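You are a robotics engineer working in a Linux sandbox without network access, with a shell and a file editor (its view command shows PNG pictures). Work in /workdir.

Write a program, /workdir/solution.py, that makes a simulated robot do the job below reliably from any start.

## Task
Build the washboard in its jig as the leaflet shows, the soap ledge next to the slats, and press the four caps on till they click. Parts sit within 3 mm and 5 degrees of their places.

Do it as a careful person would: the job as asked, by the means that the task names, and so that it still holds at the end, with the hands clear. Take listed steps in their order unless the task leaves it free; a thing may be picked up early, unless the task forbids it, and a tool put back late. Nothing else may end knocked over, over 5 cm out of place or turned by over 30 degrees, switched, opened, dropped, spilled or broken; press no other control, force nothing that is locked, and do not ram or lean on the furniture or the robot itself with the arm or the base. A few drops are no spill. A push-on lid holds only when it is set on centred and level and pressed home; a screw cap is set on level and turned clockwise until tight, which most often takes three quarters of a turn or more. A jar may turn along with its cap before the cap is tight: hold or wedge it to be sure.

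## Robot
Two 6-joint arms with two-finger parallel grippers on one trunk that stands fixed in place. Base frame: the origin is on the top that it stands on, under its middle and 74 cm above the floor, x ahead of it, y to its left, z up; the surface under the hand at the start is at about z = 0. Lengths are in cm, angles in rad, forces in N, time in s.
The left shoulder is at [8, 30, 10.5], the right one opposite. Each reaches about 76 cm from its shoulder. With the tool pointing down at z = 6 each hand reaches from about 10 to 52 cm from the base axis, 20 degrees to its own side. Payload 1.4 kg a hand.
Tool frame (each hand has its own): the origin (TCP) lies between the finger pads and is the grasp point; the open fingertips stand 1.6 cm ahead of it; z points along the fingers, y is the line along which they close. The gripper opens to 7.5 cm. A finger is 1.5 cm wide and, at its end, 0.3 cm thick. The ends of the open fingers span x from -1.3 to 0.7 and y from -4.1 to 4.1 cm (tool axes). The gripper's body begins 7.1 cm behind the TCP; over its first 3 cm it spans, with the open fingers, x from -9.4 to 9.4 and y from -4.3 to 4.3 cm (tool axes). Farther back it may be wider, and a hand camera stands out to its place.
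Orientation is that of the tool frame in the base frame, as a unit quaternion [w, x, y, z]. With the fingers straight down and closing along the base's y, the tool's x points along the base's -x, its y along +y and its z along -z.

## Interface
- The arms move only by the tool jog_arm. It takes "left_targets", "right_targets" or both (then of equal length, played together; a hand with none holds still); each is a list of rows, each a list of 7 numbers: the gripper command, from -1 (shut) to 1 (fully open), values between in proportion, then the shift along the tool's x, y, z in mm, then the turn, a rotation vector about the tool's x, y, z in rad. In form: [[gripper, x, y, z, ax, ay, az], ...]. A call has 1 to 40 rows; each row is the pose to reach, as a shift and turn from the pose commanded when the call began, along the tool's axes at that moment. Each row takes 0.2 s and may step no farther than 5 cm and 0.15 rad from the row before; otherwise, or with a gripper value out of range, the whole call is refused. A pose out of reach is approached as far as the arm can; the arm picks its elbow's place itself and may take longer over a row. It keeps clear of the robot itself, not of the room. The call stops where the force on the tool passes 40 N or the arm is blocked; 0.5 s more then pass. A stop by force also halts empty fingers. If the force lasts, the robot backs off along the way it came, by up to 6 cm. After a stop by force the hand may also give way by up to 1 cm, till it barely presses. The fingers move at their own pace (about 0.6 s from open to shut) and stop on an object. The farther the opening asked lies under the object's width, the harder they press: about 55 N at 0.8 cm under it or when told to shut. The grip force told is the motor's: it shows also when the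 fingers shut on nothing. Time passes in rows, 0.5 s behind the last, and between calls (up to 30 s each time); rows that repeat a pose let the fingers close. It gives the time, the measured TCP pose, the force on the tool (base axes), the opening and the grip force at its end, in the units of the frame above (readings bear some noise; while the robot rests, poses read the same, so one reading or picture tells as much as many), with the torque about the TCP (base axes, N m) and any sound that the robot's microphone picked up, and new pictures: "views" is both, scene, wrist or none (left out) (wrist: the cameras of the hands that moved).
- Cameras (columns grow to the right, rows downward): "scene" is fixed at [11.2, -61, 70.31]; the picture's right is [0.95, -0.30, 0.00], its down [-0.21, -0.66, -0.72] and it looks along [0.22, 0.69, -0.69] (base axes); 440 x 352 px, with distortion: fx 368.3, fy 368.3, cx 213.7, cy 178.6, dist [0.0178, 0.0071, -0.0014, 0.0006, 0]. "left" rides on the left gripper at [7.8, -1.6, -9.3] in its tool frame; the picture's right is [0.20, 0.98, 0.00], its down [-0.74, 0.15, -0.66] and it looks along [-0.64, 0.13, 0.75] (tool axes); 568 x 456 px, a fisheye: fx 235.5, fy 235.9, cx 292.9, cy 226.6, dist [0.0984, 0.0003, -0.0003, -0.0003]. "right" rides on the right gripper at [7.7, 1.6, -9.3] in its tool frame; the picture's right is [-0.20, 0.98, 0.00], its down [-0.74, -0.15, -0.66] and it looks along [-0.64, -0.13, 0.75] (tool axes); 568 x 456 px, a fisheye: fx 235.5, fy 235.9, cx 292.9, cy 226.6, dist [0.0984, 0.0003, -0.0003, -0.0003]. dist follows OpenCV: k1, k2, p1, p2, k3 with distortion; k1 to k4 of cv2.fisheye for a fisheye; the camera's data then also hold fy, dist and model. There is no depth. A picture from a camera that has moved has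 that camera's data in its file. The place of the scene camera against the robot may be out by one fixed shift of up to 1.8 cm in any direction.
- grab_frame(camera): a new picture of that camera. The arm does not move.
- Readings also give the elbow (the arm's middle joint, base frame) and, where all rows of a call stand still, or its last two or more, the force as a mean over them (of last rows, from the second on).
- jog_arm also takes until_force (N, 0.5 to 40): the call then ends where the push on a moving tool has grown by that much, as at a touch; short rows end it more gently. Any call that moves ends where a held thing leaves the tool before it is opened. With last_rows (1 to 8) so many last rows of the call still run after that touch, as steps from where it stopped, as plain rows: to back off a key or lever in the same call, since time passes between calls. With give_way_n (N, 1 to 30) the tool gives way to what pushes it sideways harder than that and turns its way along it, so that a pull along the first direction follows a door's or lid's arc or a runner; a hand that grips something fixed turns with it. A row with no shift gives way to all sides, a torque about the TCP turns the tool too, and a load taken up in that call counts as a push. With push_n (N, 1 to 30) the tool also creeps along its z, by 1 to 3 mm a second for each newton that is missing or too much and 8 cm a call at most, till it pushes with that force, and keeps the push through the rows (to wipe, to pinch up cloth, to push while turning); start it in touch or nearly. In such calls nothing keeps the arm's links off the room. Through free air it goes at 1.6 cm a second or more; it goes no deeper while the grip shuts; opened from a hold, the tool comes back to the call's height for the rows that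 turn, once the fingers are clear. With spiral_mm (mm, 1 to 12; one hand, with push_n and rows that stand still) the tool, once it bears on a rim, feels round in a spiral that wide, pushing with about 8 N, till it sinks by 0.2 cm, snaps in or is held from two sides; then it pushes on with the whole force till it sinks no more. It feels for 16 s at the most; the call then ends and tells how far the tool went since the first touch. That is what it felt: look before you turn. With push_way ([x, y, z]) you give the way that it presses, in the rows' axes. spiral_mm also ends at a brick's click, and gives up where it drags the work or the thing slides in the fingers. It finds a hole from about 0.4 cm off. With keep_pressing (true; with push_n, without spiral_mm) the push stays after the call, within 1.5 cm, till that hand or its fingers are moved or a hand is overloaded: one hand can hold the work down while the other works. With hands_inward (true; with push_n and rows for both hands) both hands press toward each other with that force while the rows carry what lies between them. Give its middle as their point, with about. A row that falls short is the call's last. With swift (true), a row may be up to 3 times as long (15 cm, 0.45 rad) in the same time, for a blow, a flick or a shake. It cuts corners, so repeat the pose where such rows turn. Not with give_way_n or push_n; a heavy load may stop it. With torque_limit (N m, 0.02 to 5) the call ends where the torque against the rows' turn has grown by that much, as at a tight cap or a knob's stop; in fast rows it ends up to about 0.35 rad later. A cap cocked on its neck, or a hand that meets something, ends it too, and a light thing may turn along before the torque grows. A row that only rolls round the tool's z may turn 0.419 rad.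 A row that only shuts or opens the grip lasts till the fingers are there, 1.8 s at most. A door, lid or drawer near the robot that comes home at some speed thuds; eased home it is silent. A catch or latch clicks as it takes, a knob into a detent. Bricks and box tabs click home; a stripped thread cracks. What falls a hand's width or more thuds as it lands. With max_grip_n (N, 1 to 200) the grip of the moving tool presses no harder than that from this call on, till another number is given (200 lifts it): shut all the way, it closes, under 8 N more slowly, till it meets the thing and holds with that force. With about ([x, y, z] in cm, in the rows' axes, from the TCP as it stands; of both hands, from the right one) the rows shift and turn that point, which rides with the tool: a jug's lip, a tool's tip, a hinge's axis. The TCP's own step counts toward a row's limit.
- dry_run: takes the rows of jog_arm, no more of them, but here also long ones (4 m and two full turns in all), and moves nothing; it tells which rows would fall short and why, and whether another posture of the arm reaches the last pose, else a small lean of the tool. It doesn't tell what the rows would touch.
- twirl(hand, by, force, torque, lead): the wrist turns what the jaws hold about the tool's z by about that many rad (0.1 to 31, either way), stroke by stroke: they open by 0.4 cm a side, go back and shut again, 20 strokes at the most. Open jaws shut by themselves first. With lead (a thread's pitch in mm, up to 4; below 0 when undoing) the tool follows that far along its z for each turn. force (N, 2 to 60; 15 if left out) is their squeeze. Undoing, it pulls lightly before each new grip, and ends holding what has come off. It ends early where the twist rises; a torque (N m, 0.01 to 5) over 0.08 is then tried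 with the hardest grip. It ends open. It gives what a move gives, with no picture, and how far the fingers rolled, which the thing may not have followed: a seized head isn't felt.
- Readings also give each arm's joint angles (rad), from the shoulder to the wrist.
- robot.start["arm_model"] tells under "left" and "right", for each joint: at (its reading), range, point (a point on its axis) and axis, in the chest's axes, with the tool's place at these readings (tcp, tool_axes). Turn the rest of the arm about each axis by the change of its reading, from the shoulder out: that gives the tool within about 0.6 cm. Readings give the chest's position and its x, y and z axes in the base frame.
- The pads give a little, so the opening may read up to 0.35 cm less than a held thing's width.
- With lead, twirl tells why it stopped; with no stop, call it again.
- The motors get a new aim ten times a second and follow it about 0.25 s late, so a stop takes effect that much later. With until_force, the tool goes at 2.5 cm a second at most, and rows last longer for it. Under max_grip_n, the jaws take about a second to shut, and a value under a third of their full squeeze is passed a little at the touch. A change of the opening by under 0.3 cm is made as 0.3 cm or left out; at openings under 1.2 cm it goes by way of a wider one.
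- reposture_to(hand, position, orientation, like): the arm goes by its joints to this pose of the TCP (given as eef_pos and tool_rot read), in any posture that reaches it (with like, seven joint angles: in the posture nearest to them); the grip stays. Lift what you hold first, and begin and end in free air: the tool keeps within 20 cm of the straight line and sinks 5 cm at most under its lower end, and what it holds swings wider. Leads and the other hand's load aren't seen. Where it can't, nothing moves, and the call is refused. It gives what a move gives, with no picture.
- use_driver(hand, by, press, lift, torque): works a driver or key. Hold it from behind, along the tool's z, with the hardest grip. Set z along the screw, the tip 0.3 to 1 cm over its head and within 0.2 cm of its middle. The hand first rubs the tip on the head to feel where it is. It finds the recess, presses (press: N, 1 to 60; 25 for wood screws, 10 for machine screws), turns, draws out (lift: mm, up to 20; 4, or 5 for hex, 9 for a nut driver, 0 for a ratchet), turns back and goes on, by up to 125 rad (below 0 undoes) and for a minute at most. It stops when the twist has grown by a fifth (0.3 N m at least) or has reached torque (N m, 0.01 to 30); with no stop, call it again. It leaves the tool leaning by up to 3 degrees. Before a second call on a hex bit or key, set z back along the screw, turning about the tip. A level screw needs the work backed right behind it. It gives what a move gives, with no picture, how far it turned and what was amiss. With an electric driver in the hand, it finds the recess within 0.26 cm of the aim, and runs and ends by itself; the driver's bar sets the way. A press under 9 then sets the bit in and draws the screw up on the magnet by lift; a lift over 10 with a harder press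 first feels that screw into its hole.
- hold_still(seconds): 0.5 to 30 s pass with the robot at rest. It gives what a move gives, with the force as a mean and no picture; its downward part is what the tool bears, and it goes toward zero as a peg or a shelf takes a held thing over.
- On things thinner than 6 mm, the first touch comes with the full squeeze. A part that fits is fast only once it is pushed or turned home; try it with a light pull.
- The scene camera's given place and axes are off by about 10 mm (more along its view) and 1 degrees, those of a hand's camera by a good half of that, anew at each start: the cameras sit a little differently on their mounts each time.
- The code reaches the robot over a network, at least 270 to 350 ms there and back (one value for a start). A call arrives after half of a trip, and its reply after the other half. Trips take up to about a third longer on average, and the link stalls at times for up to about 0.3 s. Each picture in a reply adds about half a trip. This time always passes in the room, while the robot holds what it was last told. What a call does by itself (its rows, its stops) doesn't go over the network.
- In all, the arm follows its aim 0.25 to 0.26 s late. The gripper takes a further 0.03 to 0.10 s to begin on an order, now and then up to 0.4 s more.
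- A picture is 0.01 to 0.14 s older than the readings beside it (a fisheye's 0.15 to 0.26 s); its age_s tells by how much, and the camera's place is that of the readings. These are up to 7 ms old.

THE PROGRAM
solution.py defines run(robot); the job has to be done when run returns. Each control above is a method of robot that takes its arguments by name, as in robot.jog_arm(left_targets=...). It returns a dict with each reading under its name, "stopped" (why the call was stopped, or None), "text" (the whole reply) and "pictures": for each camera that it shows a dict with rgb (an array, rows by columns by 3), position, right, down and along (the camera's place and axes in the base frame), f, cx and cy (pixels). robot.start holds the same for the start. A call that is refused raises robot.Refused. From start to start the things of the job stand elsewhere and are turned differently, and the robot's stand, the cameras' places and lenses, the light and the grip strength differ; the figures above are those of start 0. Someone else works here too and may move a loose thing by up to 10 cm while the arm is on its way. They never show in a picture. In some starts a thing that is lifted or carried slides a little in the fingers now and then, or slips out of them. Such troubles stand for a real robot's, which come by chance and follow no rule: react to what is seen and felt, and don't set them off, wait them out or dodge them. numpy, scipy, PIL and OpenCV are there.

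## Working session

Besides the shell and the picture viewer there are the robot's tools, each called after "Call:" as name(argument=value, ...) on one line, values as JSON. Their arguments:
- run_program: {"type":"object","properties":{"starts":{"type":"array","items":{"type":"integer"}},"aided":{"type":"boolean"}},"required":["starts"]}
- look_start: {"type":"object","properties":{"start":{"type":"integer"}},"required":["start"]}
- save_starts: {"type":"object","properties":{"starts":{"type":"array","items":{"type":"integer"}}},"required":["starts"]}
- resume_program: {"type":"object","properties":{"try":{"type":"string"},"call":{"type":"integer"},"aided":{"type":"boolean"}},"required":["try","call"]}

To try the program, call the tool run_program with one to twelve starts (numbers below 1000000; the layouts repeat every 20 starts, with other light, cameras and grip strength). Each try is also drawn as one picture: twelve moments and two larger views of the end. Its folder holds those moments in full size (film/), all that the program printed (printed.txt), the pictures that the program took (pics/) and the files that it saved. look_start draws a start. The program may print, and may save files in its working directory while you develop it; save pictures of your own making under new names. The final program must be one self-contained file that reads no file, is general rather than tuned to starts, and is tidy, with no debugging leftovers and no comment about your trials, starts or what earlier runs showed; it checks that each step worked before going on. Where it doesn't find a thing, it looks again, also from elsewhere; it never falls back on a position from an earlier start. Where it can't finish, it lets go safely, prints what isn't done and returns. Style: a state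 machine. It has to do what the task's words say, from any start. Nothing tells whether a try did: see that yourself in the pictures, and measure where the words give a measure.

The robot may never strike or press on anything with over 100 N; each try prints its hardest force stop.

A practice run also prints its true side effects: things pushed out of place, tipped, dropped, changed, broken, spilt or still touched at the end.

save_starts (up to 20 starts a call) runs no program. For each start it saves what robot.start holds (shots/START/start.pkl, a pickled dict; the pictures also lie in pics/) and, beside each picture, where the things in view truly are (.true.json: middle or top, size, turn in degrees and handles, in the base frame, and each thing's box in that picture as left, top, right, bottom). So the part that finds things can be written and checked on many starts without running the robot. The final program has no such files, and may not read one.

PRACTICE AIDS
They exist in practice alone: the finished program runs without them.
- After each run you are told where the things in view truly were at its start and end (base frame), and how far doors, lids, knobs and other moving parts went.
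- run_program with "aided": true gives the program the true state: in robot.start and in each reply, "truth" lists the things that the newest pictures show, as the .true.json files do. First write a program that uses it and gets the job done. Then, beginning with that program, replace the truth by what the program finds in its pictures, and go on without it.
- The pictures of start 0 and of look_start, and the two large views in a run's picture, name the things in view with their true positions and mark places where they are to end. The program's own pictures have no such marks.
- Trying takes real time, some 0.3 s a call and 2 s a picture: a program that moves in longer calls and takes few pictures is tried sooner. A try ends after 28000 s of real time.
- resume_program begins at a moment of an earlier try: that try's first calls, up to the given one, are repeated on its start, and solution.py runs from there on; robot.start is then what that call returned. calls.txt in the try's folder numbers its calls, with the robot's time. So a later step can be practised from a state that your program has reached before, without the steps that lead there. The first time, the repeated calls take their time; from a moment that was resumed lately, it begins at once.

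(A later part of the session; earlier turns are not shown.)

```bash
cd /workdir && cat src/p5.py
```

```text
# ---------------------------------------------------------------- the estimate of the scene

FIXTURES = ('jig', 'stile board', 'slat board')
INVENTORY = {'jig': 1, 'stile board': 1, 'slat board': 1, 'strip': 2, 'name board': 1, 'stile': 2, 'slat': 5, 'cap': 4}
EYE_ERRORS = np.r_[[0.55] * 3, [0.006] * 3]
DRIFT = np.array([0.01, 0.01, 0.002, 1e-4, 1e-4, 5e-4])
CHANCE = 0.4


class Body:
    """A thing in the scene. Its pose is None till it is found, and is given in the tool's axes while it is held.

    jump is how far it may have moved since the last picture, or None if it is taken to lie still.
    """

    def __init__(self, kind, first_slot):
        self.kind, self.shape, self.slot = kind, SHAPES[kind], first_slot + np.arange(6)
        self.pose = self.holder = self.match = self.jump = self.last_seen = None
        self.built_in, self.searches = False, 0

    @property
    def place(self):
        """The pose in the base frame, held or not."""
        return self.holder.tool @ self.pose if self.holder else self.pose


def tally(weight, met):
    """How many edge samples there are, the share of them that is met, and how far that exceeds chance."""
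    return SimpleNamespace(size=weight.sum(), support=weight @ met / (weight.sum() + 1e-9),
                           evidence=weight @ (met - CHANCE))


class World:
    """All things and both arms' errors, with their joint covariance."""

    def __init__(self, robot):
        own = np.r_[ARM_ERRORS, EYE_ERRORS]
        self.arms = [Arm(robot, name, number * len(own)) for number, name in enumerate(('left', 'right'))]
        kinds = [kind for kind, count in INVENTORY.items() for _ in range(count)]
        self.bodies = [Body(kind, 2 * len(own) + 6 * number) for number, kind in enumerate(kinds)]
        self.jig = self.bodies[0]
        self.cov = np.diag(np.r_[own, own, np.ones(6 * len(kinds))] ** 2)

    def known(self):
        return [body for body in self.bodies if body.pose is not None]

    def missing(self):
        return [body for body in self.bodies if body.pose is None]

    def lying(self, without=None):
        """Shape and pose of all known things that no hand holds, and of the leaflet behind the jig."""
        items = [(body.shape, body.pose) for body in self.known() if not body.holder and body is not without]
        return items + [(LEAFLET, frame) for shape, frame in items if shape is self.jig.shape]

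    def fade(self, slot, keep, spread):
        self.cov[slot] *= keep
        self.cov[:, slot] *= keep
        self.cov[slot, slot] += np.square(spread)

    def put(self, body, frame, spread, jump=None, holder=None):
        for arm in self.arms:
            arm.load = body if arm is holder else None if arm.load is body else arm.load
        body.pose, body.jump, body.holder = frame, jump, holder
        self.fade(body.slot, 0, spread)

    def lose(self, body):
        body.last_seen, body.searches = body.place[:2, 3], 0
        self.put(body, None, 1)

    def prior(self):
        return np.zeros(len(self.cov)), np.linalg.cholesky(self.cov + 1e-12 * np.eye(len(self.cov)))

    def correct(self, state, cov):
        for arm in self.arms:
            arm.errors, arm.eye = arm.errors + state[arm.error_slot], arm.eye @ step(state[arm.eye_slot])
        for body in self.known():
            body.pose = body.pose @ step(state[body.slot])
        self.cov = cov

    def commit(self, view, belief):
        state, root = belief
        self.correct(state, root @ root.T)
        view.camera = self.layout(view)[0]

    def tie(self, body, base, local, spread):
        """Takes in that the body lies at the local pose on the base, within the spread."""
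        rows = np.zeros((6, len(self.cov)))
        rows[:, body.slot], rows[:, base.slot] = np.eye(6), -adjoint(inv(local))
        gain = self.cov @ rows.T @ np.linalg.inv(rows @ self.cov @ rows.T + np.diag(np.square(spread)))
        cov = self.cov - gain @ rows @ self.cov
        self.correct(-gain @ diff(base.pose @ local, body.pose), (cov + cov.T) / 2)

    def layout(self, view, state=None):
        """The camera's pose, and the hand and the known bodies in its axes, with the state added."""
        arm, state = view.arm, np.zeros(len(self.cov)) if state is None else state
        eye = arm.eye @ step(state[arm.eye_slot])
        camera = view.read @ step(view.basis @ (arm.errors + state[arm.error_slot])) @ eye
        items = [(shape, inv(eye) @ frame) for shape, frame in hand_items(view.width)]
        items += [(body.shape, inv(eye if body.holder else camera) @ body.pose @ step(state[body.slot]))
                  for body in self.known()]
        return camera, items

    def fit(self, view, belief, group):
        """Matches the group's edges, or with no group the fingers', from coarse to fine."""
        arm, owners = view.arm, [None] * 3 + self.known()
        wanted = [owners.index(body) for body in group] or [0, 1]
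        fitted, reach = belief, WIDE_REACH
        while True:
            camera, items = self.layout(view, fitted[0])
            edges = visible_edges(arm.lens, items, inv(camera), wanted, 3 if reach < 8 else 5)
            if len(edges.item) < 8:
                fitted, met, edges.weight = belief, 0 * edges.weight, 0 * edges.weight
                break
            rows = np.zeros((len(edges.item), len(self.cov)))
            rows[:, arm.eye_slot] = -twist_rows(edges, slice(None), np.eye(4))
            for number, body in zip(wanted, group):
                chosen = edges.item == number
                rows[np.ix_(chosen, body.slot)] = twist_rows(edges, chosen, items[number][1])
                if not body.holder:
                    carried = rows[np.ix_(chosen, arm.eye_slot)] @ adjoint(inv(arm.eye)) @ view.basis
                    rows[np.ix_(chosen, arm.error_slot)] = carried
            doubt = np.percentile(np.linalg.norm(rows @ belief[1], axis=1), 80)
            reach = reach if reach == FINE_REACH else int(np.clip(4 * doubt, FINE_REACH + 2, reach))
            offsets, quality = edge_candidates(view.image, edges, reach)
            *fitted, met = anneal(rows, edges.weight, offsets + (rows @ fitted[0])[:, None], quality,
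                                  *belief, fitted[0], reach)
            if reach == FINE_REACH:
                break
            reach = max(FINE_REACH, reach // 3)
        return SimpleNamespace(belief=fitted, items=items, edges=edges, met=met, match=tally(edges.weight, met),
                               matches=[tally(edges.weight * (edges.item == number), met) for number in wanted])

    def follow(self, view, belief, group, slot, jump, content):
        """Fits the group and, unless its support is enough to be content, again as if the slot had jumped."""
        fit = self.fit(view, belief, group)
        if fit.match.support < content:
            wider = self.fit(view, (belief[0], np.c_[belief[1], np.eye(len(self.cov))[:, slot] * jump]), group)
            if wider.match.evidence > fit.match.evidence + 1.5 + 0.04 * fit.match.size:
                fit = wider
        for body, match in zip(group, fit.matches):
            body.match = match
        return fit.belief if fit.match.support > (0.3 if group[0].holder else CHANCE) else belief

    def look(self, arm):
        """Takes a picture and brings the estimate up to date with it. Parts that it belies are lost."""
        view = arm.picture()
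        wobble, keep = arm.error_slot[-6:], arm.memory(view.read)
        arm.errors[-6:] *= keep
        arm.last_look = view.read
        self.fade(wobble, keep, WOBBLE * np.sqrt(1 - keep ** 2))
        for body in self.known():
            self.fade(body.slot, 1, DRIFT)
        belief = self.prior()
        if view.width > FULL_OPENING - 0.2:
            belief = self.fit(view, belief, []).belief
        still = [body for body in self.known() if body.jump is None]
        if still:
            belief = self.follow(view, belief, still, wobble, 4 * WOBBLE, 0.55)
        for body in self.known():
            if body.jump is not None:
                belief = self.follow(view, belief, [body], body.slot, body.jump, 1)
        self.commit(view, belief)
        for body in self.known():
            loose = body.kind not in FIXTURES and not body.holder and not body.built_in
            if loose and body.match.support < 0.25 and body.match.size > max(12, 0.5 * full_size(view, body)):
                self.lose(body)
        return view


def full_size(view, body):
    """About how many edge samples the body's outline would give if nothing hid it."""
    distance = np.linalg.norm((view.camera - body.pose)[:3, 3])
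    return 2 * (body.shape.high - body.shape.low)[:2].sum() * view.arm.lens.focal[0] / distance / 3


# ---------------------------------------------------------------- searching a picture

CELL = 0.25
BENCH = np.array([[4., -64.], [62., 56.]])
LOOKALIKES = [('wood', 'table'), ('blue',), ('teal', 'mint'), ('plate',), ('yellow',), ('white',)]
PAINT_GROUPS = np.array([[name in names for names in LOOKALIKES] for name in PAINTS])
HOME = {'stile': 'stile board', 'strip': 'stile board', 'name board': 'slat board', 'slat': 'slat board',
        'cap': 'slat board'}
FIXTURE_SPREAD = np.array([1.5, 1.5, 0.01, 5e-4, 5e-4, 0.06])
PART_SPREAD = np.array([0.6, 0.5, 0.4, 0.05, 0.04, 0.04])
CAP_SPREAD = np.array([0.4, 0.4, 0.4, 0.01, 0.01, 0.01])
SKIN = 0.1


def grain(tones):
    """Strength and direction of the edges in a map, as two channels of the doubled angle."""
    down, right = np.gradient(cv2.GaussianBlur(tones, (0, 0), 0.6), axis=(0, 1))
    pair = np.dstack([(right ** 2 - down ** 2).sum(2), 2 * (right * down).sum(2)])
    return cv2.GaussianBlur(pair / (np.linalg.norm(pair, axis=2, keepdims=True) + 0.01), (0, 0), 1.0)


def paint_shares(tones):
    """For each group of look-alike paints, how likely it is that a cell shows it."""
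    miss = tones[..., None, :] - TONES
    light = miss.mean(-1)
    likely = np.exp(-0.5 * (3 * miss.var(-1) / 0.12 ** 2 + (light / np.where(light < 0, 0.5, 0.35)) ** 2))
    return likely / (likely.sum(-1, keepdims=True) + 0.01) @ PAINT_GROUPS


def from_above(points, items):
    """Height and paint of the highest thing over each (x, y)."""
    middle = points.reshape(-1, 2).mean(0)
    eye = inv(pose(*middle, 2000))
    rays = np.c_[points.reshape(-1, 2) - middle, np.full(points.size // 2, -2000.)] / 2000
    depth, _, paint, _ = cast(rays, [(shape, eye @ frame) for shape, frame in items], eye)
    return (2000 - depth).reshape(points.shape[:-1]), paint.reshape(points.shape[:-1])


@functools.cache
def template(kind):
    """The weights of the paint and edge channels for the top view of a kind of part."""
    half = int(np.hypot(*SHAPES[kind].high[:2]) / CELL) + 5
    y, x = (np.indices((2 * half + 1,) * 2) - half) * CELL
    height, paint = from_above(np.dstack([x, y]), [(SHAPES[kind], pose(z=1))])
    inside = height > 0.1
    ring = (cv2.dilate(np.uint8(inside), np.ones((7, 7))) > 0) & ~inside
    masks = PAINT_GROUPS[paint] & inside[..., None]
    areas = masks.sum((0, 1))
    paints = (masks / np.maximum(areas, 1) - ring[..., None] / ring.sum()) * np.sqrt(areas) / np.sqrt(areas).sum()
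    edges = grain(np.dstack([0.4 * height, TONES[paint]]))
    return np.dstack([paints, 2 * edges / np.linalg.norm(edges, axis=2).sum()]).astype(np.float32)


def new_places(world, view):
    """A picture that is 1 where no edge of a known thing runs, and 0 where one does."""
    camera, items = world.layout(view)
    mask = np.ones(view.image.shape[:2], np.float32)
    for pixel in visible_edges(view.arm.lens, items, inv(camera), range(len(items)), 1.5).pixel.round().astype(int):
        cv2.circle(mask, tuple(pixel.tolist()), 2, 0, -1)
    return mask


def top_view(world, view, fresh, height, corners):
    """Paint and edge channels of what the known things don't explain in the picture, laid onto a level plane."""
    y, x = np.mgrid[corners[0, 1]:corners[1, 1]:CELL, corners[0, 0]:corners[1, 0]:CELL]
    local = apply(inv(view.camera), np.dstack([x, y, np.full(x.shape, height)]))
    pixels, distance = view.arm.lens.project(local), np.linalg.norm(local, axis=2)
    tones = tone(sample(cv2.GaussianBlur(view.image, (0, 0), 0.8), pixels))
    items = world.layout(view)[1][:3] + [(shape, inv(view.camera) @ frame) for shape, frame in world.lying()]
    _, who, paint, _ = cast((local / distance[..., None]).reshape(-1, 3), items, inv(view.camera))
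    screens = [number for number, (shape, _) in enumerate(items) if number < 3 or shape is LEAFLET]
    hidden = cv2.dilate(np.uint8(np.isin(who, screens)).reshape(x.shape), np.ones((3, 3))) > 0
    shown = view.arm.lens.shows(pixels) & ~hidden & (distance < 3 * (view.camera[2, 3] - height))
    channels = [paint_shares(tones) * ~PAINT_GROUPS[paint.reshape(x.shape)],
                grain(tones) * sample(fresh, pixels)[..., None]]
    return (np.dstack(channels) * shown[..., None]).astype(np.float32)


def matches(channels, kind, yaws, count):
    """The best few (x, y, yaw) of the kind's template in the channels, in cm from their corner."""
    weights = template(kind)
    used = np.flatnonzero(np.abs(weights).sum((0, 1)) > 0)
    size, half = len(weights), len(weights) // 2
    full = [cv2.getOptimalDFTSize(max(size, side + half)) for side in channels.shape[:2]]
    spectra = rfft2(channels[..., used], full, axes=(0, 1))
    scores = []
    for yaw in yaws:
        spin = cv2.getRotationMatrix2D((half, half), -yaw / DEG, 1)
        turned = np.dstack([cv2.warpAffine(weights[..., k], spin, (size, size)) for k in used])
        turned[..., -2:] = turned[..., -2:] @ pose(yaw=2 * yaw)[:2, :2].T
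        score = irfft2((spectra * rfft2(turned[::-1, ::-1], full, axes=(0, 1))).sum(2), full)
        scores.append(score[half:half + channels.shape[0], half:half + channels.shape[1]])
    scores, found = np.array(scores), []
    for _ in range(count):
        turn, row, column = np.unravel_index(scores.argmax(), scores.shape)
        if scores[turn, row, column] < 0.15:
            break
        found.append((column * CELL, row * CELL, yaws[turn]))
        alike = np.abs(wrap(2 * (yaws - yaws[turn]))) < 24 * DEG
        scores[alike, max(0, row - 6):row + 7, max(0, column - 6):column + 7] = 0
    return found


def stances(kind):
    """The turns that leave a part's top view much the same."""
    if kind == 'cap':
        lying = pose(yaw=np.arange(12) * 30 * DEG) @ pose(pitch=np.pi / 2)
        return [np.eye(4), DOWN, *lying]
    return [np.eye(4), HALF_TURN] if kind in ('stile', 'name board') else [np.eye(4)]


def resting(world, body, frame):
    """The pose in which the body would rest on the known things, at the frame's place and heading."""
    if body.kind in FIXTURES:
        return frame
    if body.kind == 'cap':
        floor = from_above(frame[None, :2, 3], world.lying(body))[0][0] + SKIN
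        return raised(frame, floor - apply(frame, body.shape.points)[:, 2].min())
    x, y = grid(np.linspace(-1, 1, 57) * (body.shape.high[0] - 0.2), np.linspace(-0.6, 0.6, 3) * body.shape.high[1])
    floor = from_above(apply(frame, np.c_[x, y, 0 * x])[:, :2], world.lying(body))[0] + SKIN
    height, slope = linprog([1, 0], -np.c_[np.ones(len(x)), x], -floor, bounds=(None, None)).x
    return raised(frame, height - frame[2, 3]) @ pose(pitch=-np.arctan(slope))


def shows_all_sides(fit, number):
    """Whether all four sides of the fitted item are in view, and none that should stand out is absent."""
    shape, frame = fit.items[number]
    local, strong = apply(inv(frame), fit.edges.point), fit.edges.weight > 0.6
    sides = [sign * local[:, axis] > shape.high[axis] - 0.25 for axis in (0, 1) for sign in (-1, 1)]
    return all(side.sum() >= 3 and fit.met[side & strong].sum() > 0.4 * (side & strong).sum() - 1 for side in sides)


def shows_its_paints(view, fit, number):
    """Whether the picture has the right colours where the fitted item should be."""
    low, high = fit.edges.pixel.min(0), fit.edges.pixel.max(0)
    stride = np.sqrt(np.prod(high - low + 1)) / 50
    pixels = np.c_[tuple(grid(np.arange(low[0], high[0], stride), np.arange(low[1], high[1], stride)))]
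    _, who, paint, _ = cast(view.arm.lens.rays(pixels), fit.items, inv(view.camera))
    shares, groups = paint_shares(tone(sample(view.image, pixels[None])))[0], PAINT_GROUPS[paint]
    groups = groups & (who == number)[:, None]
    return ((shares * groups).sum(0) > 0.4 * groups.sum(0) - 0.03 * groups.sum()).all()


def locate(world, view, body, guesses):
    """Fits the body from each (x, y, yaw) in each of its stances, and keeps the best fit if it is convincing."""
    fixture = body.kind in FIXTURES
    spread = FIXTURE_SPREAD if fixture else CAP_SPREAD if body.kind == 'cap' else PART_SPREAD
    before, cov, results = body.pose, world.cov.copy(), []
    body.pose = None
    fresh = new_places(world, view)
    for (x, y, yaw), stance in itertools.product(guesses, stances(body.kind)):
        guess = resting(world, body, pose(x, y, yaw=yaw) @ stance)
        world.put(body, guess, spread, body.jump)
        fit, number = world.fit(view, world.prior(), [body]), 3 + world.known().index(body)
        match = tally(fit.edges.weight * fresh[tuple(fit.edges.pixel.round().astype(int).T[::-1])], fit.met)
        found = guess @ step(fit.belief[0][body.slot])
        if (match.support > 0.5 and match.size > 0.4 * full_size(view, body)
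                and (body.kind == 'cap' or shows_all_sides(fit, number))
                and (fixture or shows_its_paints(view, fit, number))
                and (fixture or clearance(world.lying(body), found, body.shape.outline, 0) > -0.4)):
            results.append((match, fit.belief, guess))
    body.pose, world.cov = before, cov
    if results:
        body.match, belief, body.pose = max(results, key=lambda result: result[0].evidence)
        world.commit(view, belief)
    return bool(results)


def search_area(world, body):
    """The corners of the part of the bench where a missing body is to be looked for."""
    homes = [board.pose[:2, 3] for board in world.known() if board.kind == HOME.get(body.kind)]
    if body.kind in FIXTURES or body.searches:
        return BENCH
    middles = homes if body.last_seen is None else [body.last_seen]
    return np.clip([middles[0] - 24, middles[0] + 24], *BENCH) if middles else None


def search(world, view):
    """Looks for all missing things in the picture."""
    tried = []
    for body in world.missing():
        area = search_area(world, body)
        if area is None or (body.kind, area.tolist()) in tried:
            continue
        fixture = body.kind in FIXTURES
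        height = 1.7 if body.kind in ('jig', 'cap') else 0.7 if fixture else 2.5
        yaws = np.arange(-45, 46, 3) if fixture else np.zeros(1) if body.kind == 'cap' else np.arange(-90, 90, 4)
        channels = top_view(world, view, new_places(world, view), height, area)
        guesses = [np.add(found, (*area[0], 0)) for found in matches(channels, body.kind, yaws * DEG, 3)]
        if not locate(world, view, body, guesses):
            tried.append((body.kind, area.tolist()))
```

```bash
cd /workdir && cat src/p6.py src/p7.py
```

```text
# ---------------------------------------------------------------- planning

def handling(width, y, tip, spots, best, turns, entry, drop=0.):
    """How a kind of part is handled.

    The fingers span the width, about y, with their tips at the height tip and at one of the spots along the part,
    preferably near best. It fits its seat in so many turns, first meets it from the height entry, and is let go
    from the height drop.
    """
    return SimpleNamespace(**locals())


HANDLING = {
    'stile': handling(2.4, 0., 0.25, (-10.6, -6.2, -3.2, -0.2, 2.8, 5.8), -5., 1, 0.8),
    'name board': handling(1.1, -2., 1., np.arange(-4.5, 4.6, 1.5), -0.5, 1, 0.8),
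    'slat': handling(1.2, 0., 1., np.arange(-4.5, 4.6, 1.5), -0.5, 2, 0.8),
    'strip': handling(2.4, 0., 0.25, np.arange(-10.4, 4, 3), -4., 2, 1.7, 0.4),
    'cap': handling(1.8, 0., -0.4, (0.,), 0., 24, 0.8),
}
PITCHES = np.array([-20, -10, 0, 8, 16, 24, 30]) * DEG
APPROACH_GAP, RELEASE_GAP = 1.4, 0.7
EASY_COST = 2.2
TIPPING_TURN = 60 * DEG
TRAVEL_HEIGHT, WARY_HEIGHT = 5.4, 8.5
BENCH_MIDDLE = (27, 0)


def vantage(world, arm, points):
    """The reachable pose of the tool that shows the points best."""
    middle = points.mean(0)
    inward = (arm.chain.points[0] - middle) * (1, 1, 0)
    inward /= np.linalg.norm(inward)
    yaw, pitch, lean, back, height = grid(np.arange(-180, 180, 22.5) * DEG, np.array([-25, -10, 5]) * DEG,
                                          np.array([0, 12, 24]) * DEG, np.arange(-4, 25, 4), np.arange(12, 33, 4))
    leaning = step(lean[:, None] * np.r_[0, 0, 0, np.cross(inward, (0, 0, 1))])
    tools = leaning @ pose(yaw=yaw) @ pose(pitch=-pitch) @ DOWN
    cameras = middle + back[:, None] * inward + height[:, None] * (0, 0, 1)
    tools[:, :3, 3] = cameras - tools[:, :3, :3] @ arm.eye[:3, 3]
    hand = apply(tools, hand_points(FULL_OPENING)[::6])
    fit = (hand[..., 2].min(1) > WARY_HEIGHT + 0.5) & (hand[..., 0].max(1) < 48) & (hand[..., 0].min(1) > 12)
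    tools, cameras = tools[fit], cameras[fit]
    sight = cameras[:, None] - points
    distance = np.linalg.norm(sight, axis=2)
    worth = arm.sees(tools, points).mean(1) ** 2 * (sight[..., 2] / distance ** 1.5).mean(1)
    angles, slack = arm.chain.solve(tools)
    worth *= (slack > 0.12) / (1 + 0.05 * np.abs(angles - arm.chain.solve(arm.read)[0]).sum(1))
    for best in np.argsort(-worth)[:np.count_nonzero(worth)]:
        if clearance(world.lying(), tools[best], hand_points(FULL_OPENING), 2.1) > 2:
            return tools[best]
    raise Trouble('no view of the place')


def patch(x, y, half_length, half_width):
    """Points spread over a rectangle on the table."""
    return np.c_[tuple(grid(x + half_length * np.linspace(-1, 1, 7), y + half_width * np.linspace(-1, 1, 7), [1.]))]


def route(world, arm, target):
    """Stops that take the tool to the target over all that is in the way, as low as will do."""
    start, points, margin = arm.tool, hand_points(arm.opening), 1.5
    if arm.load:
        points, margin = np.vstack([points, apply(arm.load.pose, arm.load.shape.outline)]), 0.8
    far = np.abs(apply(start, points) - apply(target, points))[:, :2].max() > 3
    lowest = 0 if not far else WARY_HEIGHT if world.missing() else TRAVEL_HEIGHT
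    for level in np.arange(min(start[2, 3], target[2, 3]), 24, 0.5):
        stops = [raised(end, max(0, level - end[2, 3])) for end in (start, target)]
        rows = arm.within_limits(arm.line(*stops, pace=0.5))
        if apply(rows, points)[..., 2].min() > lowest and clearance(world.lying(), rows, points, 2).min() > margin:
            return [stop for stop, end in zip(stops, (start, target)) if stop[2, 3] > end[2, 3] + 0.05] + [target]
    raise Trouble('no free way')


def symmetries(kind):
    turns = HANDLING[kind].turns
    return pose(yaw=np.arange(turns) * 2 * np.pi / turns)


@functools.cache
def grips(kind):
    """The poses that the tool may take on a part, in the part's axes, and what each costs."""
    how = HANDLING[kind]
    spot, flip, pitch = grid(how.spots, (0, np.pi)[:2 if how.turns == 1 else 1], PITCHES)
    tips = pose(spot, how.y, how.tip + 0.6 * np.abs(np.sin(pitch)), yaw=flip)
    cost = 0.12 * np.abs(spot * np.cos(flip) - how.best) + (np.abs(pitch - 4 * DEG) / (25 * DEG)) ** 2
    return tips @ pose(pitch=-pitch) @ DOWN @ pose(x=-0.1, z=-FINGER_TIP), cost


def stance_cost(world, arm, tools, body, gap):
    """What it costs to have the tool at each pose, about the body; infinite if out of reach or in collision."""
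    shape, tools = tools.shape[:-2], tools.reshape(-1, 4, 4)
    slack = np.minimum(arm.chain.solve(tools)[1], arm.chain.solve(raised(tools, 2.5))[1] + 0.04)
    room, hand = np.full(len(tools), -1.), hand_points(HANDLING[body.kind].width + gap)
    room[slack > 0.1] = clearance(world.lying(body), tools[slack > 0.1], hand, 0.5)
    cost = 0.12 / np.maximum(slack - 0.05, 1e-3) + 10 * np.maximum(0.3 - room, 0)
    return np.where(room > 0.03, cost, np.inf).reshape(shape)


def cheapest(world, body, starts, goals, options, costs, purpose):
    """The cheapest plan for one hand to grip at one of the starts and let go at one of the goals, or None.

    The plan holds the grip in the body's axes and the pose in which the body is let go.
    """
    picks, places, plans = starts[:, None] @ options, goals[:, None] @ options, []
    for arm in [body.holder] if body.holder else world.arms:
        picking = 0 * costs[None] if body.holder else stance_cost(world, arm, picks, body, APPROACH_GAP)
        placing = stance_cost(world, arm, places, body, RELEASE_GAP)
        total = costs + picking[:, None] + placing + 0.3 * np.abs(wrap(heading(picks)[:, None] - heading(places)))
        start, goal, option = np.unravel_index(total.argmin(), total.shape)
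        shift = places[goal, option] @ inv(picks[start, option])
        plans.append(SimpleNamespace(arm=arm, body=body, purpose=purpose, cost=total.min(), end=shift @ body.place,
                                     grip=inv(body.place) @ picks[start, option]))
    best = min(plans, key=lambda plan: plan.cost)
    return best if np.isfinite(best.cost) else None


def plan_transfer(world, body, start, goal, purpose):
    turns = symmetries(body.kind)
    return cheapest(world, body, start @ turns, goal @ turns, *grips(body.kind), purpose)


def free_spots(world, body, near, yaw, count):
    """Poses in which the body would lie level and free on a fixture or the table, nearest to the place first."""
    shape, long = body.shape, body.kind != 'cap'
    x, y, turn = grid(np.arange(16, 47, 3.), np.arange(-42, 43, 3.), np.arange(-90, 90, 15) * DEG if long else [0])
    order = np.argsort(np.hypot(x - near[0], y - near[1]) + 20 * np.abs(turn))[:1200]
    spots = pose(x[order], y[order], yaw=yaw + turn[order])
    along, across = grid(np.arange(-shape.high[0] - 1, shape.high[0] + 1.5, 0.6), np.linspace(-1, 1, 7))
    plan = apply(spots, np.c_[along, across * (shape.high[1] + 1.2), 0 * along])[..., :2]
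    heights = from_above(plan, world.lying(body))[0]
    level = heights.max(1)
    flat = (level - heights[:, np.abs(along) < 6].min(1) < 0.05) & (level < PLATE_TOP)
    spots[:, 2, 3] = level + SKIN * (level > 0.3) - shape.low[2]
    return spots[flat][:count]


def plan_relay(world, body, goal, dearest):
    """A plan to set the body down where it can be gripped afresh and taken to the goal for less than dearest."""
    halfway = heading(body.pose) + wrap(heading(goal) - heading(body.pose)) / 2
    best, least = None, np.inf
    for spot in free_spots(world, body, BENCH_MIDDLE, halfway, 10):
        for way_round in [spot, spot @ HALF_TURN][:2 if HANDLING[body.kind].turns == 1 else 1]:
            onward = plan_transfer(world, body, way_round, goal, 'seat')
            plan = onward and onward.cost < dearest and plan_transfer(world, body, body.pose, way_round, 'relay')
            if plan and plan.cost + onward.cost < least:
                best, least = plan, plan.cost + onward.cost
    return best


def plan_tipping(world, cap):
    """A plan to turn a tumbled cap so far towards upright that it falls on by itself when let go."""
    axis = cap.pose[:3, 2]
    yaws = np.arange(24) * 15 * DEG
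    starts = pose(*cap.pose[:3, 3], yaw=yaws if axis[2] < -0.7 else np.arctan2(axis[1:2], axis[:1]))
    spots = free_spots(world, cap, cap.pose[:2, 3], 0, 6)
    goals = raised(spots[:, None] @ pose(yaw=yaws[::2]) @ pose(pitch=-TIPPING_TURN), 0.55).reshape(-1, 4, 4)
    flip, lean = grid((0, np.pi), np.arange(5, 56, 5) * DEG)
    options = pose(pitch=lean) @ pose(yaw=flip) @ DOWN @ pose(x=-0.1, z=0.3 - FINGER_TIP)
    return cheapest(world, cap, starts, goals, options, 3 * (lean - TIPPING_TURN / 2) ** 2, 'tip')


def plan_setting_down(world, body):
    """A plan to lay the held body down nearby."""
    spots = free_spots(world, body, body.place[:2, 3], heading(body.place), 40)
    goals = (spots[:, None] @ pose(yaw=np.arange(24 if body.kind == 'cap' else 1) * 15 * DEG)).reshape(-1, 4, 4)
    return cheapest(world, body, body.place[None], goals, inv(body.pose)[None], np.zeros(1), 'relay')


def plan_step(world, bodies, goal):
    """The next move towards having one of the bodies at the goal, or None.

    A stile that has to be turned round goes first, while the jig is still free to lay it down on.
    """
    upright = [body for body in bodies if body.pose[2, 2] > 0.8]
    direct = [plan_transfer(world, body, body.pose, goal, 'seat') for body in upright]
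    best = min(filter(None, direct), key=lambda plan: plan.cost, default=None)
    cost = best.cost if best else np.inf
    detours = [(body, np.inf) for body, plan in zip(upright, direct) if not plan and body.kind == 'stile']
    if cost > EASY_COST:
        detours += [(body, cost - 0.7) for body in sorted(upright, key=lambda body: body.pose[0, 3])[:2]]
    plans = (plan_relay(world, body, goal, dearest) for body, dearest in detours)
    tips = (plan_tipping(world, body) for body in bodies if body.kind == 'cap' and body not in upright)
    return next(filter(None, itertools.chain(plans, [best], tips)), None)


# ---------------------------------------------------------------- the leaflet

def leaflet_steps():
    """The parts in the leaflet's order, each with its pose in the jig and the points where it meets a stile."""
    sides = (('right', -STILE_Y), ('left', STILE_Y))
    rows = [(f'the {side} stile', 'stile', pose(0, y, PLATE_TOP), []) for side, y in sides]
    across = [('the name board', 'name board', NAME_X)] + [(f'slat {n}', 'slat', x) for n, x in enumerate(SLAT_X, 1)]
    rows += [(name, kind, pose(x, 0, NOTCH_FLOOR, yaw=-np.pi / 2), [(x, y) for _, y in sides])
             for name, kind, x in across]
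    rows += [(f'the {side} strip', 'strip', pose(np.mean(STUD_X), y, STILE_TOP), [(x, y) for x in STUD_X])
             for side, y in sides]
    rows += [(f'the {end} {side} cap', 'cap', pose(x, y, STRIP_TOP + CAP_HALF), [(x, y)])
             for side, y in sides[::-1] for end, x in zip(('far', 'near'), STUD_X[::-1])]
    return [SimpleNamespace(name=name, kind=kind, local=local, contacts=contacts, body=None, tries=0)
            for name, kind, local, contacts in rows]


def facing(kind, goal, frame):
    """The goal, turned to that one of the part's equal ways round which is nearest to the frame."""
    turn, period = heading(inv(goal) @ frame), 2 * np.pi / HANDLING[kind].turns
    return goal @ pose(yaw=turn if kind == 'cap' else period * np.round(turn / period))


def misfit(kind, frame, goal):
    """How far the corners of a part's underside lie from where the goal wants them, in the goal's axes."""
    shape = SHAPES[kind]
    corners = box(both(shape.high[0]), both(shape.high[1]), [shape.low[2]])
    return apply(inv(facing(kind, goal, frame)) @ frame, corners) - corners


# ---------------------------------------------------------------- the state machine

PARKED = {'left': pose(24, 44, 12) @ DOWN, 'right': pose(24, -44, 12) @ DOWN}
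SURVEY_Y = {'left': (0, 15, 30), 'right': (-3, -20, -36)}
GRIP_SPREAD = np.array([0.07, 0.03, 0.07, 0.008, 0.015, 0.006])
SLIDE_SPREAD = np.array([0.2, 0.01, 0.2, 0.003, 0.03, 0.002])
RELEASE_SPREAD = np.array([0.12, 0.12, 0.2, 0.03, 0.015, 0.01])
SEATED_SPREAD = np.array([0.06, 0.06, 0.015, 0.003, 0.001, 0.006])


class Builder:
    """Each state is a method that returns the next one."""

    def __init__(self, robot):
        self.world, self.steps = World(robot), leaflet_steps()
        self.jig, = self.world.of_kind('jig')
        self.step = self.plan = self.active = None

    def use(self, arm):
        """Gets the other arm out of the way."""
        for other in self.world.arms:
            if other is not arm and np.linalg.norm((other.read - PARKED[other.name])[:3, 3]) > 4:
                other.opening = FULL_OPENING
                other.move(*route(self.world, other, PARKED[other.name]))

    def seat_of(self, step):
        """Where the step's part is to lie, given how the stiles lie in their pockets."""
        if not step.contacts:
            return self.jig.pose @ step.local
        points, shifts = np.c_[step.contacts, np.zeros(len(step.contacts))], []
        for point in points:
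            stile = self.steps[int(point[1] > 0)]
            shifts.append(apply(inv(self.jig.pose) @ stile.body.pose @ inv(stile.local), point + (0, 0, 3))[0] - point)
        span = points[-1] - points[0]
        turn = np.cross(span, shifts[-1] - shifts[0])[2] / (span @ span + 1e-9)
        return self.jig.pose @ pose(*np.mean(shifts, 0)[:2]) @ step.local @ pose(yaw=turn)

    def goal(self):
        return self.seat_of(self.step) @ self.plan.turn

    def survey(self):
        for arm in self.world.arms:
            self.use(arm)
            for y in SURVEY_Y[arm.name]:
                arm.move(vantage(arm, patch(33, y, 17, 12), 9, 48))
                self.world.look(arm)
        return self.choose

    def choose(self):
        self.step = next((step for step in self.steps if not step.body), None)
        if not self.step:
            return self.finish
        used = [step.body for step in self.steps]
        spare = [body for body in self.world.known() if body.kind == self.step.kind and body not in used]
        plans = [plan for plan in (plan_transfer(self.world, body, self.seat_of(self.step)) for body in spare) if plan]
        if not plans:
            raise Trouble('no plan')
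        self.plan = min(plans, key=lambda plan: plan.cost)
        return self.reach

    def reach(self):
        world, arm, body = self.world, self.plan.arm, self.plan.body
        self.use(arm)
        arm.opening = FULL_OPENING
        arm.move(*route(world, arm, raised(body.pose @ self.plan.grip, 4)))
        world.look(arm)
        if body.match.support < 0.45:
            raise Trouble('the part is not where it was')
        arm.opening = HANDLING[body.kind].width + APPROACH_GAP
        arm.move(raised(body.pose @ self.plan.grip, 2), settle=True)
        world.look(arm)
        for _ in range(2):
            arm.move(body.pose @ self.plan.grip, pace=0.3, settle=True)
            world.look(arm)
            if np.abs(diff(arm.tool, body.pose @ self.plan.grip)[:3]).max() < 0.12:
                break
        return self.grip

    def grip(self):
        world, arm, body = self.world, self.plan.arm, self.plan.body
        how = HANDLING[body.kind]
        off = diff(self.plan.grip, inv(body.pose) @ arm.tool) * (1, 0, 1, 0, 1, 0)
        arm.grip(0)
        if not -0.45 < arm.width - how.width < 0.25:
            raise Trouble('the fingers missed the part')
        world.put(body, inv(self.plan.grip @ step(off)), GRIP_SPREAD, arm)
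        return self.carry

    def carry(self):
        world, arm, body = self.world, self.plan.arm, self.plan.body
        arm.move(raised(arm.tool, 1.5), pace=0.3)
        world.look(arm)
        hover = raised(self.goal(), HANDLING[body.kind].entry + 1.5)
        arm.move(*route(world, arm, hover @ inv(body.pose), body), pace=0.7, settle=True)
        world.look(arm)
        return self.align

    def align(self):
        world, arm, body = self.world, self.plan.arm, self.plan.body
        for _ in range(2):
            hover = raised(self.goal(), HANDLING[body.kind].entry + 0.35)
            arm.move(hover @ inv(body.pose), pace=0.3, settle=True)
            world.look(arm)
            if np.abs(misfit(body.kind, body.place, self.goal())[:, :2]).max() < 0.1:
                break
        return self.seat

    def seat(self):
        world, arm, body = self.world, self.plan.arm, self.plan.body
        how = HANDLING[body.kind]
        full = how.entry + 0.55 - how.drop
        depth = np.r_[np.linspace(0.1, 0.65, 14), np.linspace(0.75, full, 6), [full] * 4]
        rows = pose(z=-depth) @ arm.command
        stop = arm.play(arm.shaken(rows, np.r_[[0.6] * 22, 0, 0]))
        if stop:
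            raise Trouble(stop)
        world.look(arm)
        if misfit(body.kind, body.place, self.goal())[:, 2].max() > how.drop + 0.3:
            self.step.tries += 1
            if self.step.tries > 5:
                raise Trouble('it does not go in')
            return self.align
        return self.press if body.kind == 'cap' else self.release

    def press(self):
        world, arm, body = self.world, self.plan.arm, self.plan.body
        return self.release

    def release(self):
        world, arm, body = self.world, self.plan.arm, self.plan.body
        how = HANDLING[body.kind]
        world.put(body, raised(body.place, -how.drop), RELEASE_SPREAD)
        arm.grip(how.width + RELEASE_GAP)
        arm.move(raised(arm.tool, 2.5), pace=0.3)
        arm.opening = FULL_OPENING
        arm.move(raised(arm.tool, 2))
        return self.check

    def check(self):
        world, arm, body = self.world, self.plan.arm, self.plan.body
        world.look(arm)
        off = misfit(body.kind, body.pose, self.goal())
        if body.match.support < 0.45 or np.abs(off).max() > 0.4:
            raise Trouble('the part does not sit')
        world.tie(body, self.jig, facing(body.kind, self.step.local, inv(self.jig.pose) @ body.pose), SEATED_SPREAD)
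        self.step.body = body
        return self.choose

    def finish(self):
        self.use(None)
        return None
```

```bash
cd /workdir && cat dev.py t4.py t8.py ov.py build.sh x1.py; cat dv.py
```

```text
"""dev harness: recorder, checkpoints, truth-init, overlays"""
import sys,os,pickle,time,json,traceback
sys.path.insert(0,'/workdir')
import wb
from wb import *
from dv import true_pose,KIND,overlay,show,init_truth
from PIL import Image
class Rec:
    def __init__(s,robot,n=0): s._r=robot;s.start=robot.start;s.Refused=robot.Refused;s.n=n;s.log=[('start',{},robot.start)];s.truth=robot.start.get('truth',[]);s.t=0
    def __getattr__(s,name):
        if name.startswith('_'): raise AttributeError(name)
        def call(**kw):
            r=getattr(s._r,name)(**kw);s.n+=1;s.log.append((name,kw,r));s.t=r.get('t',s.t)
            if r.get('truth'): s.truth=r['truth']
            if name!='grab_frame' and (r.get('stopped') or 'ound' in r['text']): say('   !!',s.n,r.get('stopped'),[l for l in r['text'].split('\n') if 'ound' in l])
            return r
        return call
    def __reduce__(s): return (int,())
LOG=open('dev.txt','a') if os.path.basename(os.getcwd())!='workdir' else sys.stdout
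def say(*a): print(*a,file=LOG,flush=True)
CUR=SimpleNamespace(B=None,R=None,state='')
_look=World.look
def look(W,arm):
    t=time.time();v=_look(W,arm);B=CUR.B;s=''
    if B and B.plan and B.plan.body.pose is not None:
        b=B.plan.body;m=b.match
        s='%s n%d s%.2f'%(b.kind,m.size,m.support) if m else ''
        if CUR.state in('reach',): s+=' off '+str((diff(arm.tool,b.pose@B.plan.grip)*[1,1,1,57,57,57]).round(2))
        else:
            try: g=facing(b.kind,B.goal(),b.place);s+=' off '+str((diff(g,b.place)*[1,1,1,57,57,57]).round(2))
            except Exception as e: s+=' ?'
            if b.holder: s+=' G '+str((diff(inv(B.plan.grip),b.pose)*[1,1,1,57,57,57]).round(2))
        j=B.jig.match;s+=' jig n%d s%.2f'%(j.size,j.support) if j else ''
    say('   look',CUR.R.n,arm.name[0],s)
    os.makedirs('ov',exist_ok=True)
    Image.fromarray(overlay(W,v,1.5)).save('ov/%03d.jpg'%CUR.R.n,quality=90)
    return v
World.look=look
def layout_truth(start):
    import t7
    return t7.layout(start%20)
def drive(robot,cls,resume=None,first='survey',stop=None,truth=True):
    if resume:
        run,n=resume;name,d=pickle.load(open(f'/workdir/runs/{run}/ck/{n}.pkl','rb'))
        R=Rec(robot,n);B=cls.__new__(cls);B.__dict__.update(d)
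        for a in B.world.arms: a.robot=R
        for old,new in zip(B.steps,leaflet_steps()): old.local,old.contacts=new.local,new.contacts
        if 'robot' in d: B.robot=R
        state=getattr(B,first if first!='survey' else name)
    else:
        R=Rec(robot);B=cls(R);state=getattr(B,first)
        if truth:
            here=os.getcwd();st=int(here.split('start')[-1].split('_')[0]);os.chdir('/workdir');TR=layout_truth(st);os.chdir(here)
            init_truth(B.world,TR,(.1,.1,.03,.002,.002,.01))
    CUR.B,CUR.R=B,R;os.makedirs('ck',exist_ok=True)
    try:
        while state:
            CUR.state=state.__name__
            pickle.dump((CUR.state,B.__dict__),open('ck/%d.pkl'%R.n,'wb'))
            if CUR.state=='reach':
                p=B.plan;say('==',B.step.name,p.arm.name,'cost %.1f'%p.cost,'grip',show(p.grip@inv(DOWN)).round(1),'t',R.t)
            say(CUR.state,R.n)
            if stop and stop(B,CUR.state): break
            state=B.advance(state) if hasattr(B,'advance') else state()
    except Exception: say(traceback.format_exc());print(traceback.format_exc()[-600:])
    finally: pickle.dump(R.log,open('log.pkl','wb'))
    return B
from dv import *
import wb,glob
ims=[]
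_loc=wb.locate
def loc(W,view,b,G):
    t=time.time();ok=_loc(W,view,b,G)
    if V: print('    ',b.kind,[np.round([x,y,np.degrees(w)],0).tolist() for x,y,w in G],ok,show(b.pose) if ok else '',(int(b.match.size),round(float(b.match.size/full_size(view,b)),2),round(float(b.match.support),2)) if ok else '','t %.1f'%(time.time()-t))
    if ok: b.first=(b.match.size/full_size(view,b),b.match.support)
    return ok
wb.locate=loc
V='-v' in sys.argv
def layout_of(run):
    import t7
    return t7.layout(int(run.split('start')[1])%20)
for run in [a for a in sys.argv[1:] if a!='-v']:
    run=glob.glob('runs/'+run+'*')[0][5:]
    L=load(run);R=Fake(L);W=World(R);TR=layout_of(run);t=time.time()
    for k,a in zip(range(6),looks(L,W,R)):
        view=W.look(a)
        if V: print('look',a.name,' '.join('%s:%d/%.2f'%(b.kind,b.match.size,b.match.support) for b in W.known() if b.match.size))
        search(W,view);ims.append(overlay(W,view,1))
    out=[];j=[T for k,T in TR if k=='jig'][0];M=j@inv(W.jig.pose) if W.jig.pose is not None else np.eye(4)
    for k,T in TR:
        c=[b for b in W.known() if b.kind==k]
        b=min(c,key=lambda b:np.linalg.norm(b.pose[:3,3]-T[:3,3])) if c else None
        if b is None: out.append(k+' MISSING');continue
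        e=diff(T,M@b.pose);y=wrap(e[5]*(2 if k in('slat','strip') else 0 if k=='cap' else 1))
        if np.abs(e[:3]).max()>.5 or abs(y)>.06 or b.pose[2,2]<.99: out.append('%s off %s (%s)'%(k,e,show(b.pose)))
    F=np.array([b.first for b in W.known()])
    print(run,'%.0fs'%(time.time()-t),'min vis %.2f sup %.2f'%tuple(F.min(0)),[b.kind for b in W.missing()],out)
sheet(ims[-6:],3,'v/a.png')
"""criteria of every candidate in locate, marked true/false; the world is kept right by accepting only true ones"""
from dv import *
import wb,glob,t7
rows=[]
def sides(fit,number):
    shape, frame = fit.items[number]
    local, strong = apply(inv(frame), fit.edges.point), fit.edges.weight > 0.6
    S=[sign * local[:, axis] > shape.high[axis] - 0.25 for axis in (0, 1) for sign in (-1, 1)]
    return ' '.join('%3d:%3d/%.2f'%(s.sum(),(s&strong).sum(),fit.met[s&strong].mean() if (s&strong).any() else -1) for s in S)
def loc(world,view,body,guesses):
    fixture = body.kind in FIXTURES
    if body.kind=='cap': return False
    spread = FIXTURE_SPREAD if fixture else PART_SPREAD
    before, cov, results = body.pose, world.cov.copy(), []
    body.pose = None
    fresh = new_places(world, view)
    for (x, y, yaw), stance in itertools.product(guesses, stances(body.kind)):
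        guess = resting(world, body, pose(x, y, yaw=yaw) @ stance)
        world.put(body, guess, spread, body.jump)
        fit, number = world.fit(view, world.prior(), [body]), 3 + world.known().index(body)
        if fit.match.size<5: continue
        match = tally(fit.edges.weight * fresh[tuple(fit.edges.pixel.round().astype(int).T[::-1])], fit.met)
        found = guess @ step(fit.belief[0][body.slot])
        good=any(k==body.kind and np.abs(T-found)[:3,3].max()<(2 if fixture else 1.3) and abs(wrap((heading(T)-heading(found))*(2 if k in('slat','strip') else 1)))<.15 for k,T in TR)
        if good or match.support>.47:
            print('TRUE ' if good else 'false',RUN[4:],KK,'%-11s'%body.kind,'n%3d vis %.2f sup %.2f'%(match.size,match.size/full_size(view,body),match.support),sides(fit,number),shows_its_paints(view,fit,number),show(found)[[0,1,2,5]].round(1))
        if good and match.support>.5 and match.size/full_size(view,body)>.6: results.append((match, fit.belief, guess))
    body.pose, world.cov = before, cov
    if results:
        body.match, belief, body.pose = max(results, key=lambda result: result[0].evidence)
        world.commit(view, belief)
    return bool(results)
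wb.locate=loc
for RUN in sys.argv[1:]:
    RUN=glob.glob('runs/'+RUN+'*')[0][5:]
    L=load(RUN);R=Fake(L);W=World(R);TR=t7.layout(int(RUN.split('start')[1])%20)
    for KK,a in zip(range(6),looks(L,W,R)):
        view=W.look(a);search(W,view)
import sys,glob
from viewlib import *
run=glob.glob(f'runs/{int(sys.argv[1]):03d}_*'+(sys.argv[2][1:] if sys.argv[2][0]=='s' else ''))[0]
ns=[a for a in sys.argv[2:] if a[0]!='s']
ims=[np.array(Image.open(f'{run}/ov/{int(n):03d}.jpg')) for n in ns]
sheet(ims,2 if len(ims)<=4 else 3,'v/a.png',1 if len(ims)<=4 else 0.7,labels=ns)
#!/bin/bash
# wb.py: the program as a module; solution.py: the program itself, or the given dev script
cd /workdir; cat src/p[0-9].py > wb.py; cat ${1:-wb.py} > solution.py
import sys;sys.path.insert(0,'/workdir')
from dev import *
def run(robot): drive(robot,Builder,resume=('009_start3',96),stop=lambda B,s:s=='press')
import pickle,time,json,sys
from viewlib import *
import wb
from wb import *
np.set_printoptions(suppress=True,precision=2,linewidth=200)
KIND={'notched stile':'stile','cover strip':'strip','ribbed slat':'slat','name board':'name board','stud cap':'cap','washboard jig':'jig','stile board':'stile board','slat board':'slat board'}
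def true_pose(t):
    k=KIND[t['name']];x,y,z=t['centre']
    z={'cap':z,'slat':z-.8,'name board':z-.8,'stile':z-1.68,'strip':z-.48}.get(k,0)
    return k,pose(x,y,z,yaw=np.radians(t['yaw']+(0 if k in('slat','name board') else 90)))
def truths(L):
    th={}
    for n,k,r in L:
        for t in r.get('truth',[]):
            if t['name'] in KIND: th[(t['name'],tuple(t['centre']))]=t
    return [true_pose(t) for t in th.values()]
class Fake:
    """hands out the logged pictures"""
    def __init__(s,L): s.start=L[0][2];s.L=L;s.i=0
    def grab_frame(s,camera): return s.L[s.i][2]
def looks(L,W,R):
    for i,(n,k,r) in enumerate(L):
        if n=='grab_frame':
            R.i=i;yield W.arms[k['camera']=='right']
        elif 'left_eef_pos' in r:
            for a in W.arms: a.take(r)
def overlay(W,view,scale=1.5,wanted=None):
    cam,items=W.layout(view)
    E=visible_edges(view.arm.lens,items,inv(cam),wanted or list(range(len(items))),3)
    at,q=edge_candidates(view.image,E,4);tot=(q*np.exp(-.5*(at/.7)**2)).sum(1)
    im=cv2.resize(view.image.astype(np.uint8),None,fx=scale,fy=scale,interpolation=cv2.INTER_CUBIC)
    for p,t in zip(E.pixel,tot):
        x,y=((p+.5)*scale-.5).round().astype(int);im[y:y+2,x:x+2]=(0,255,0) if t>.12 else (255,0,0)
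    return im
def show(T): d=diff(np.eye(4),T);return np.r_[T[:3,3],np.degrees([np.arcsin(T[2,1]),-np.arcsin(T[2,0]),heading(T)])]
def init_truth(W,TR,spread=(.06,.06,.03,.002,.002,.008)):
    for k,T in TR:
        b=[b for b in W.missing() if b.kind==k]
        if not b or (k=='cap' and T[2,3]<1): continue
        W.put(b[0],T,np.array(spread)*((1,1,.1,.1,.1,1) if k in FIXTURES else 1))
def old_log(run):
    """converts an early log to the recorder's form"""
    L=load(run);out=[('start',{},L[0])]
    for r in L[1:]:
        out.append(('jog_arm',{},r))
        if r.get('pictures'): out.append(('grab_frame',{'camera':r['hand']},r))
    return out
```

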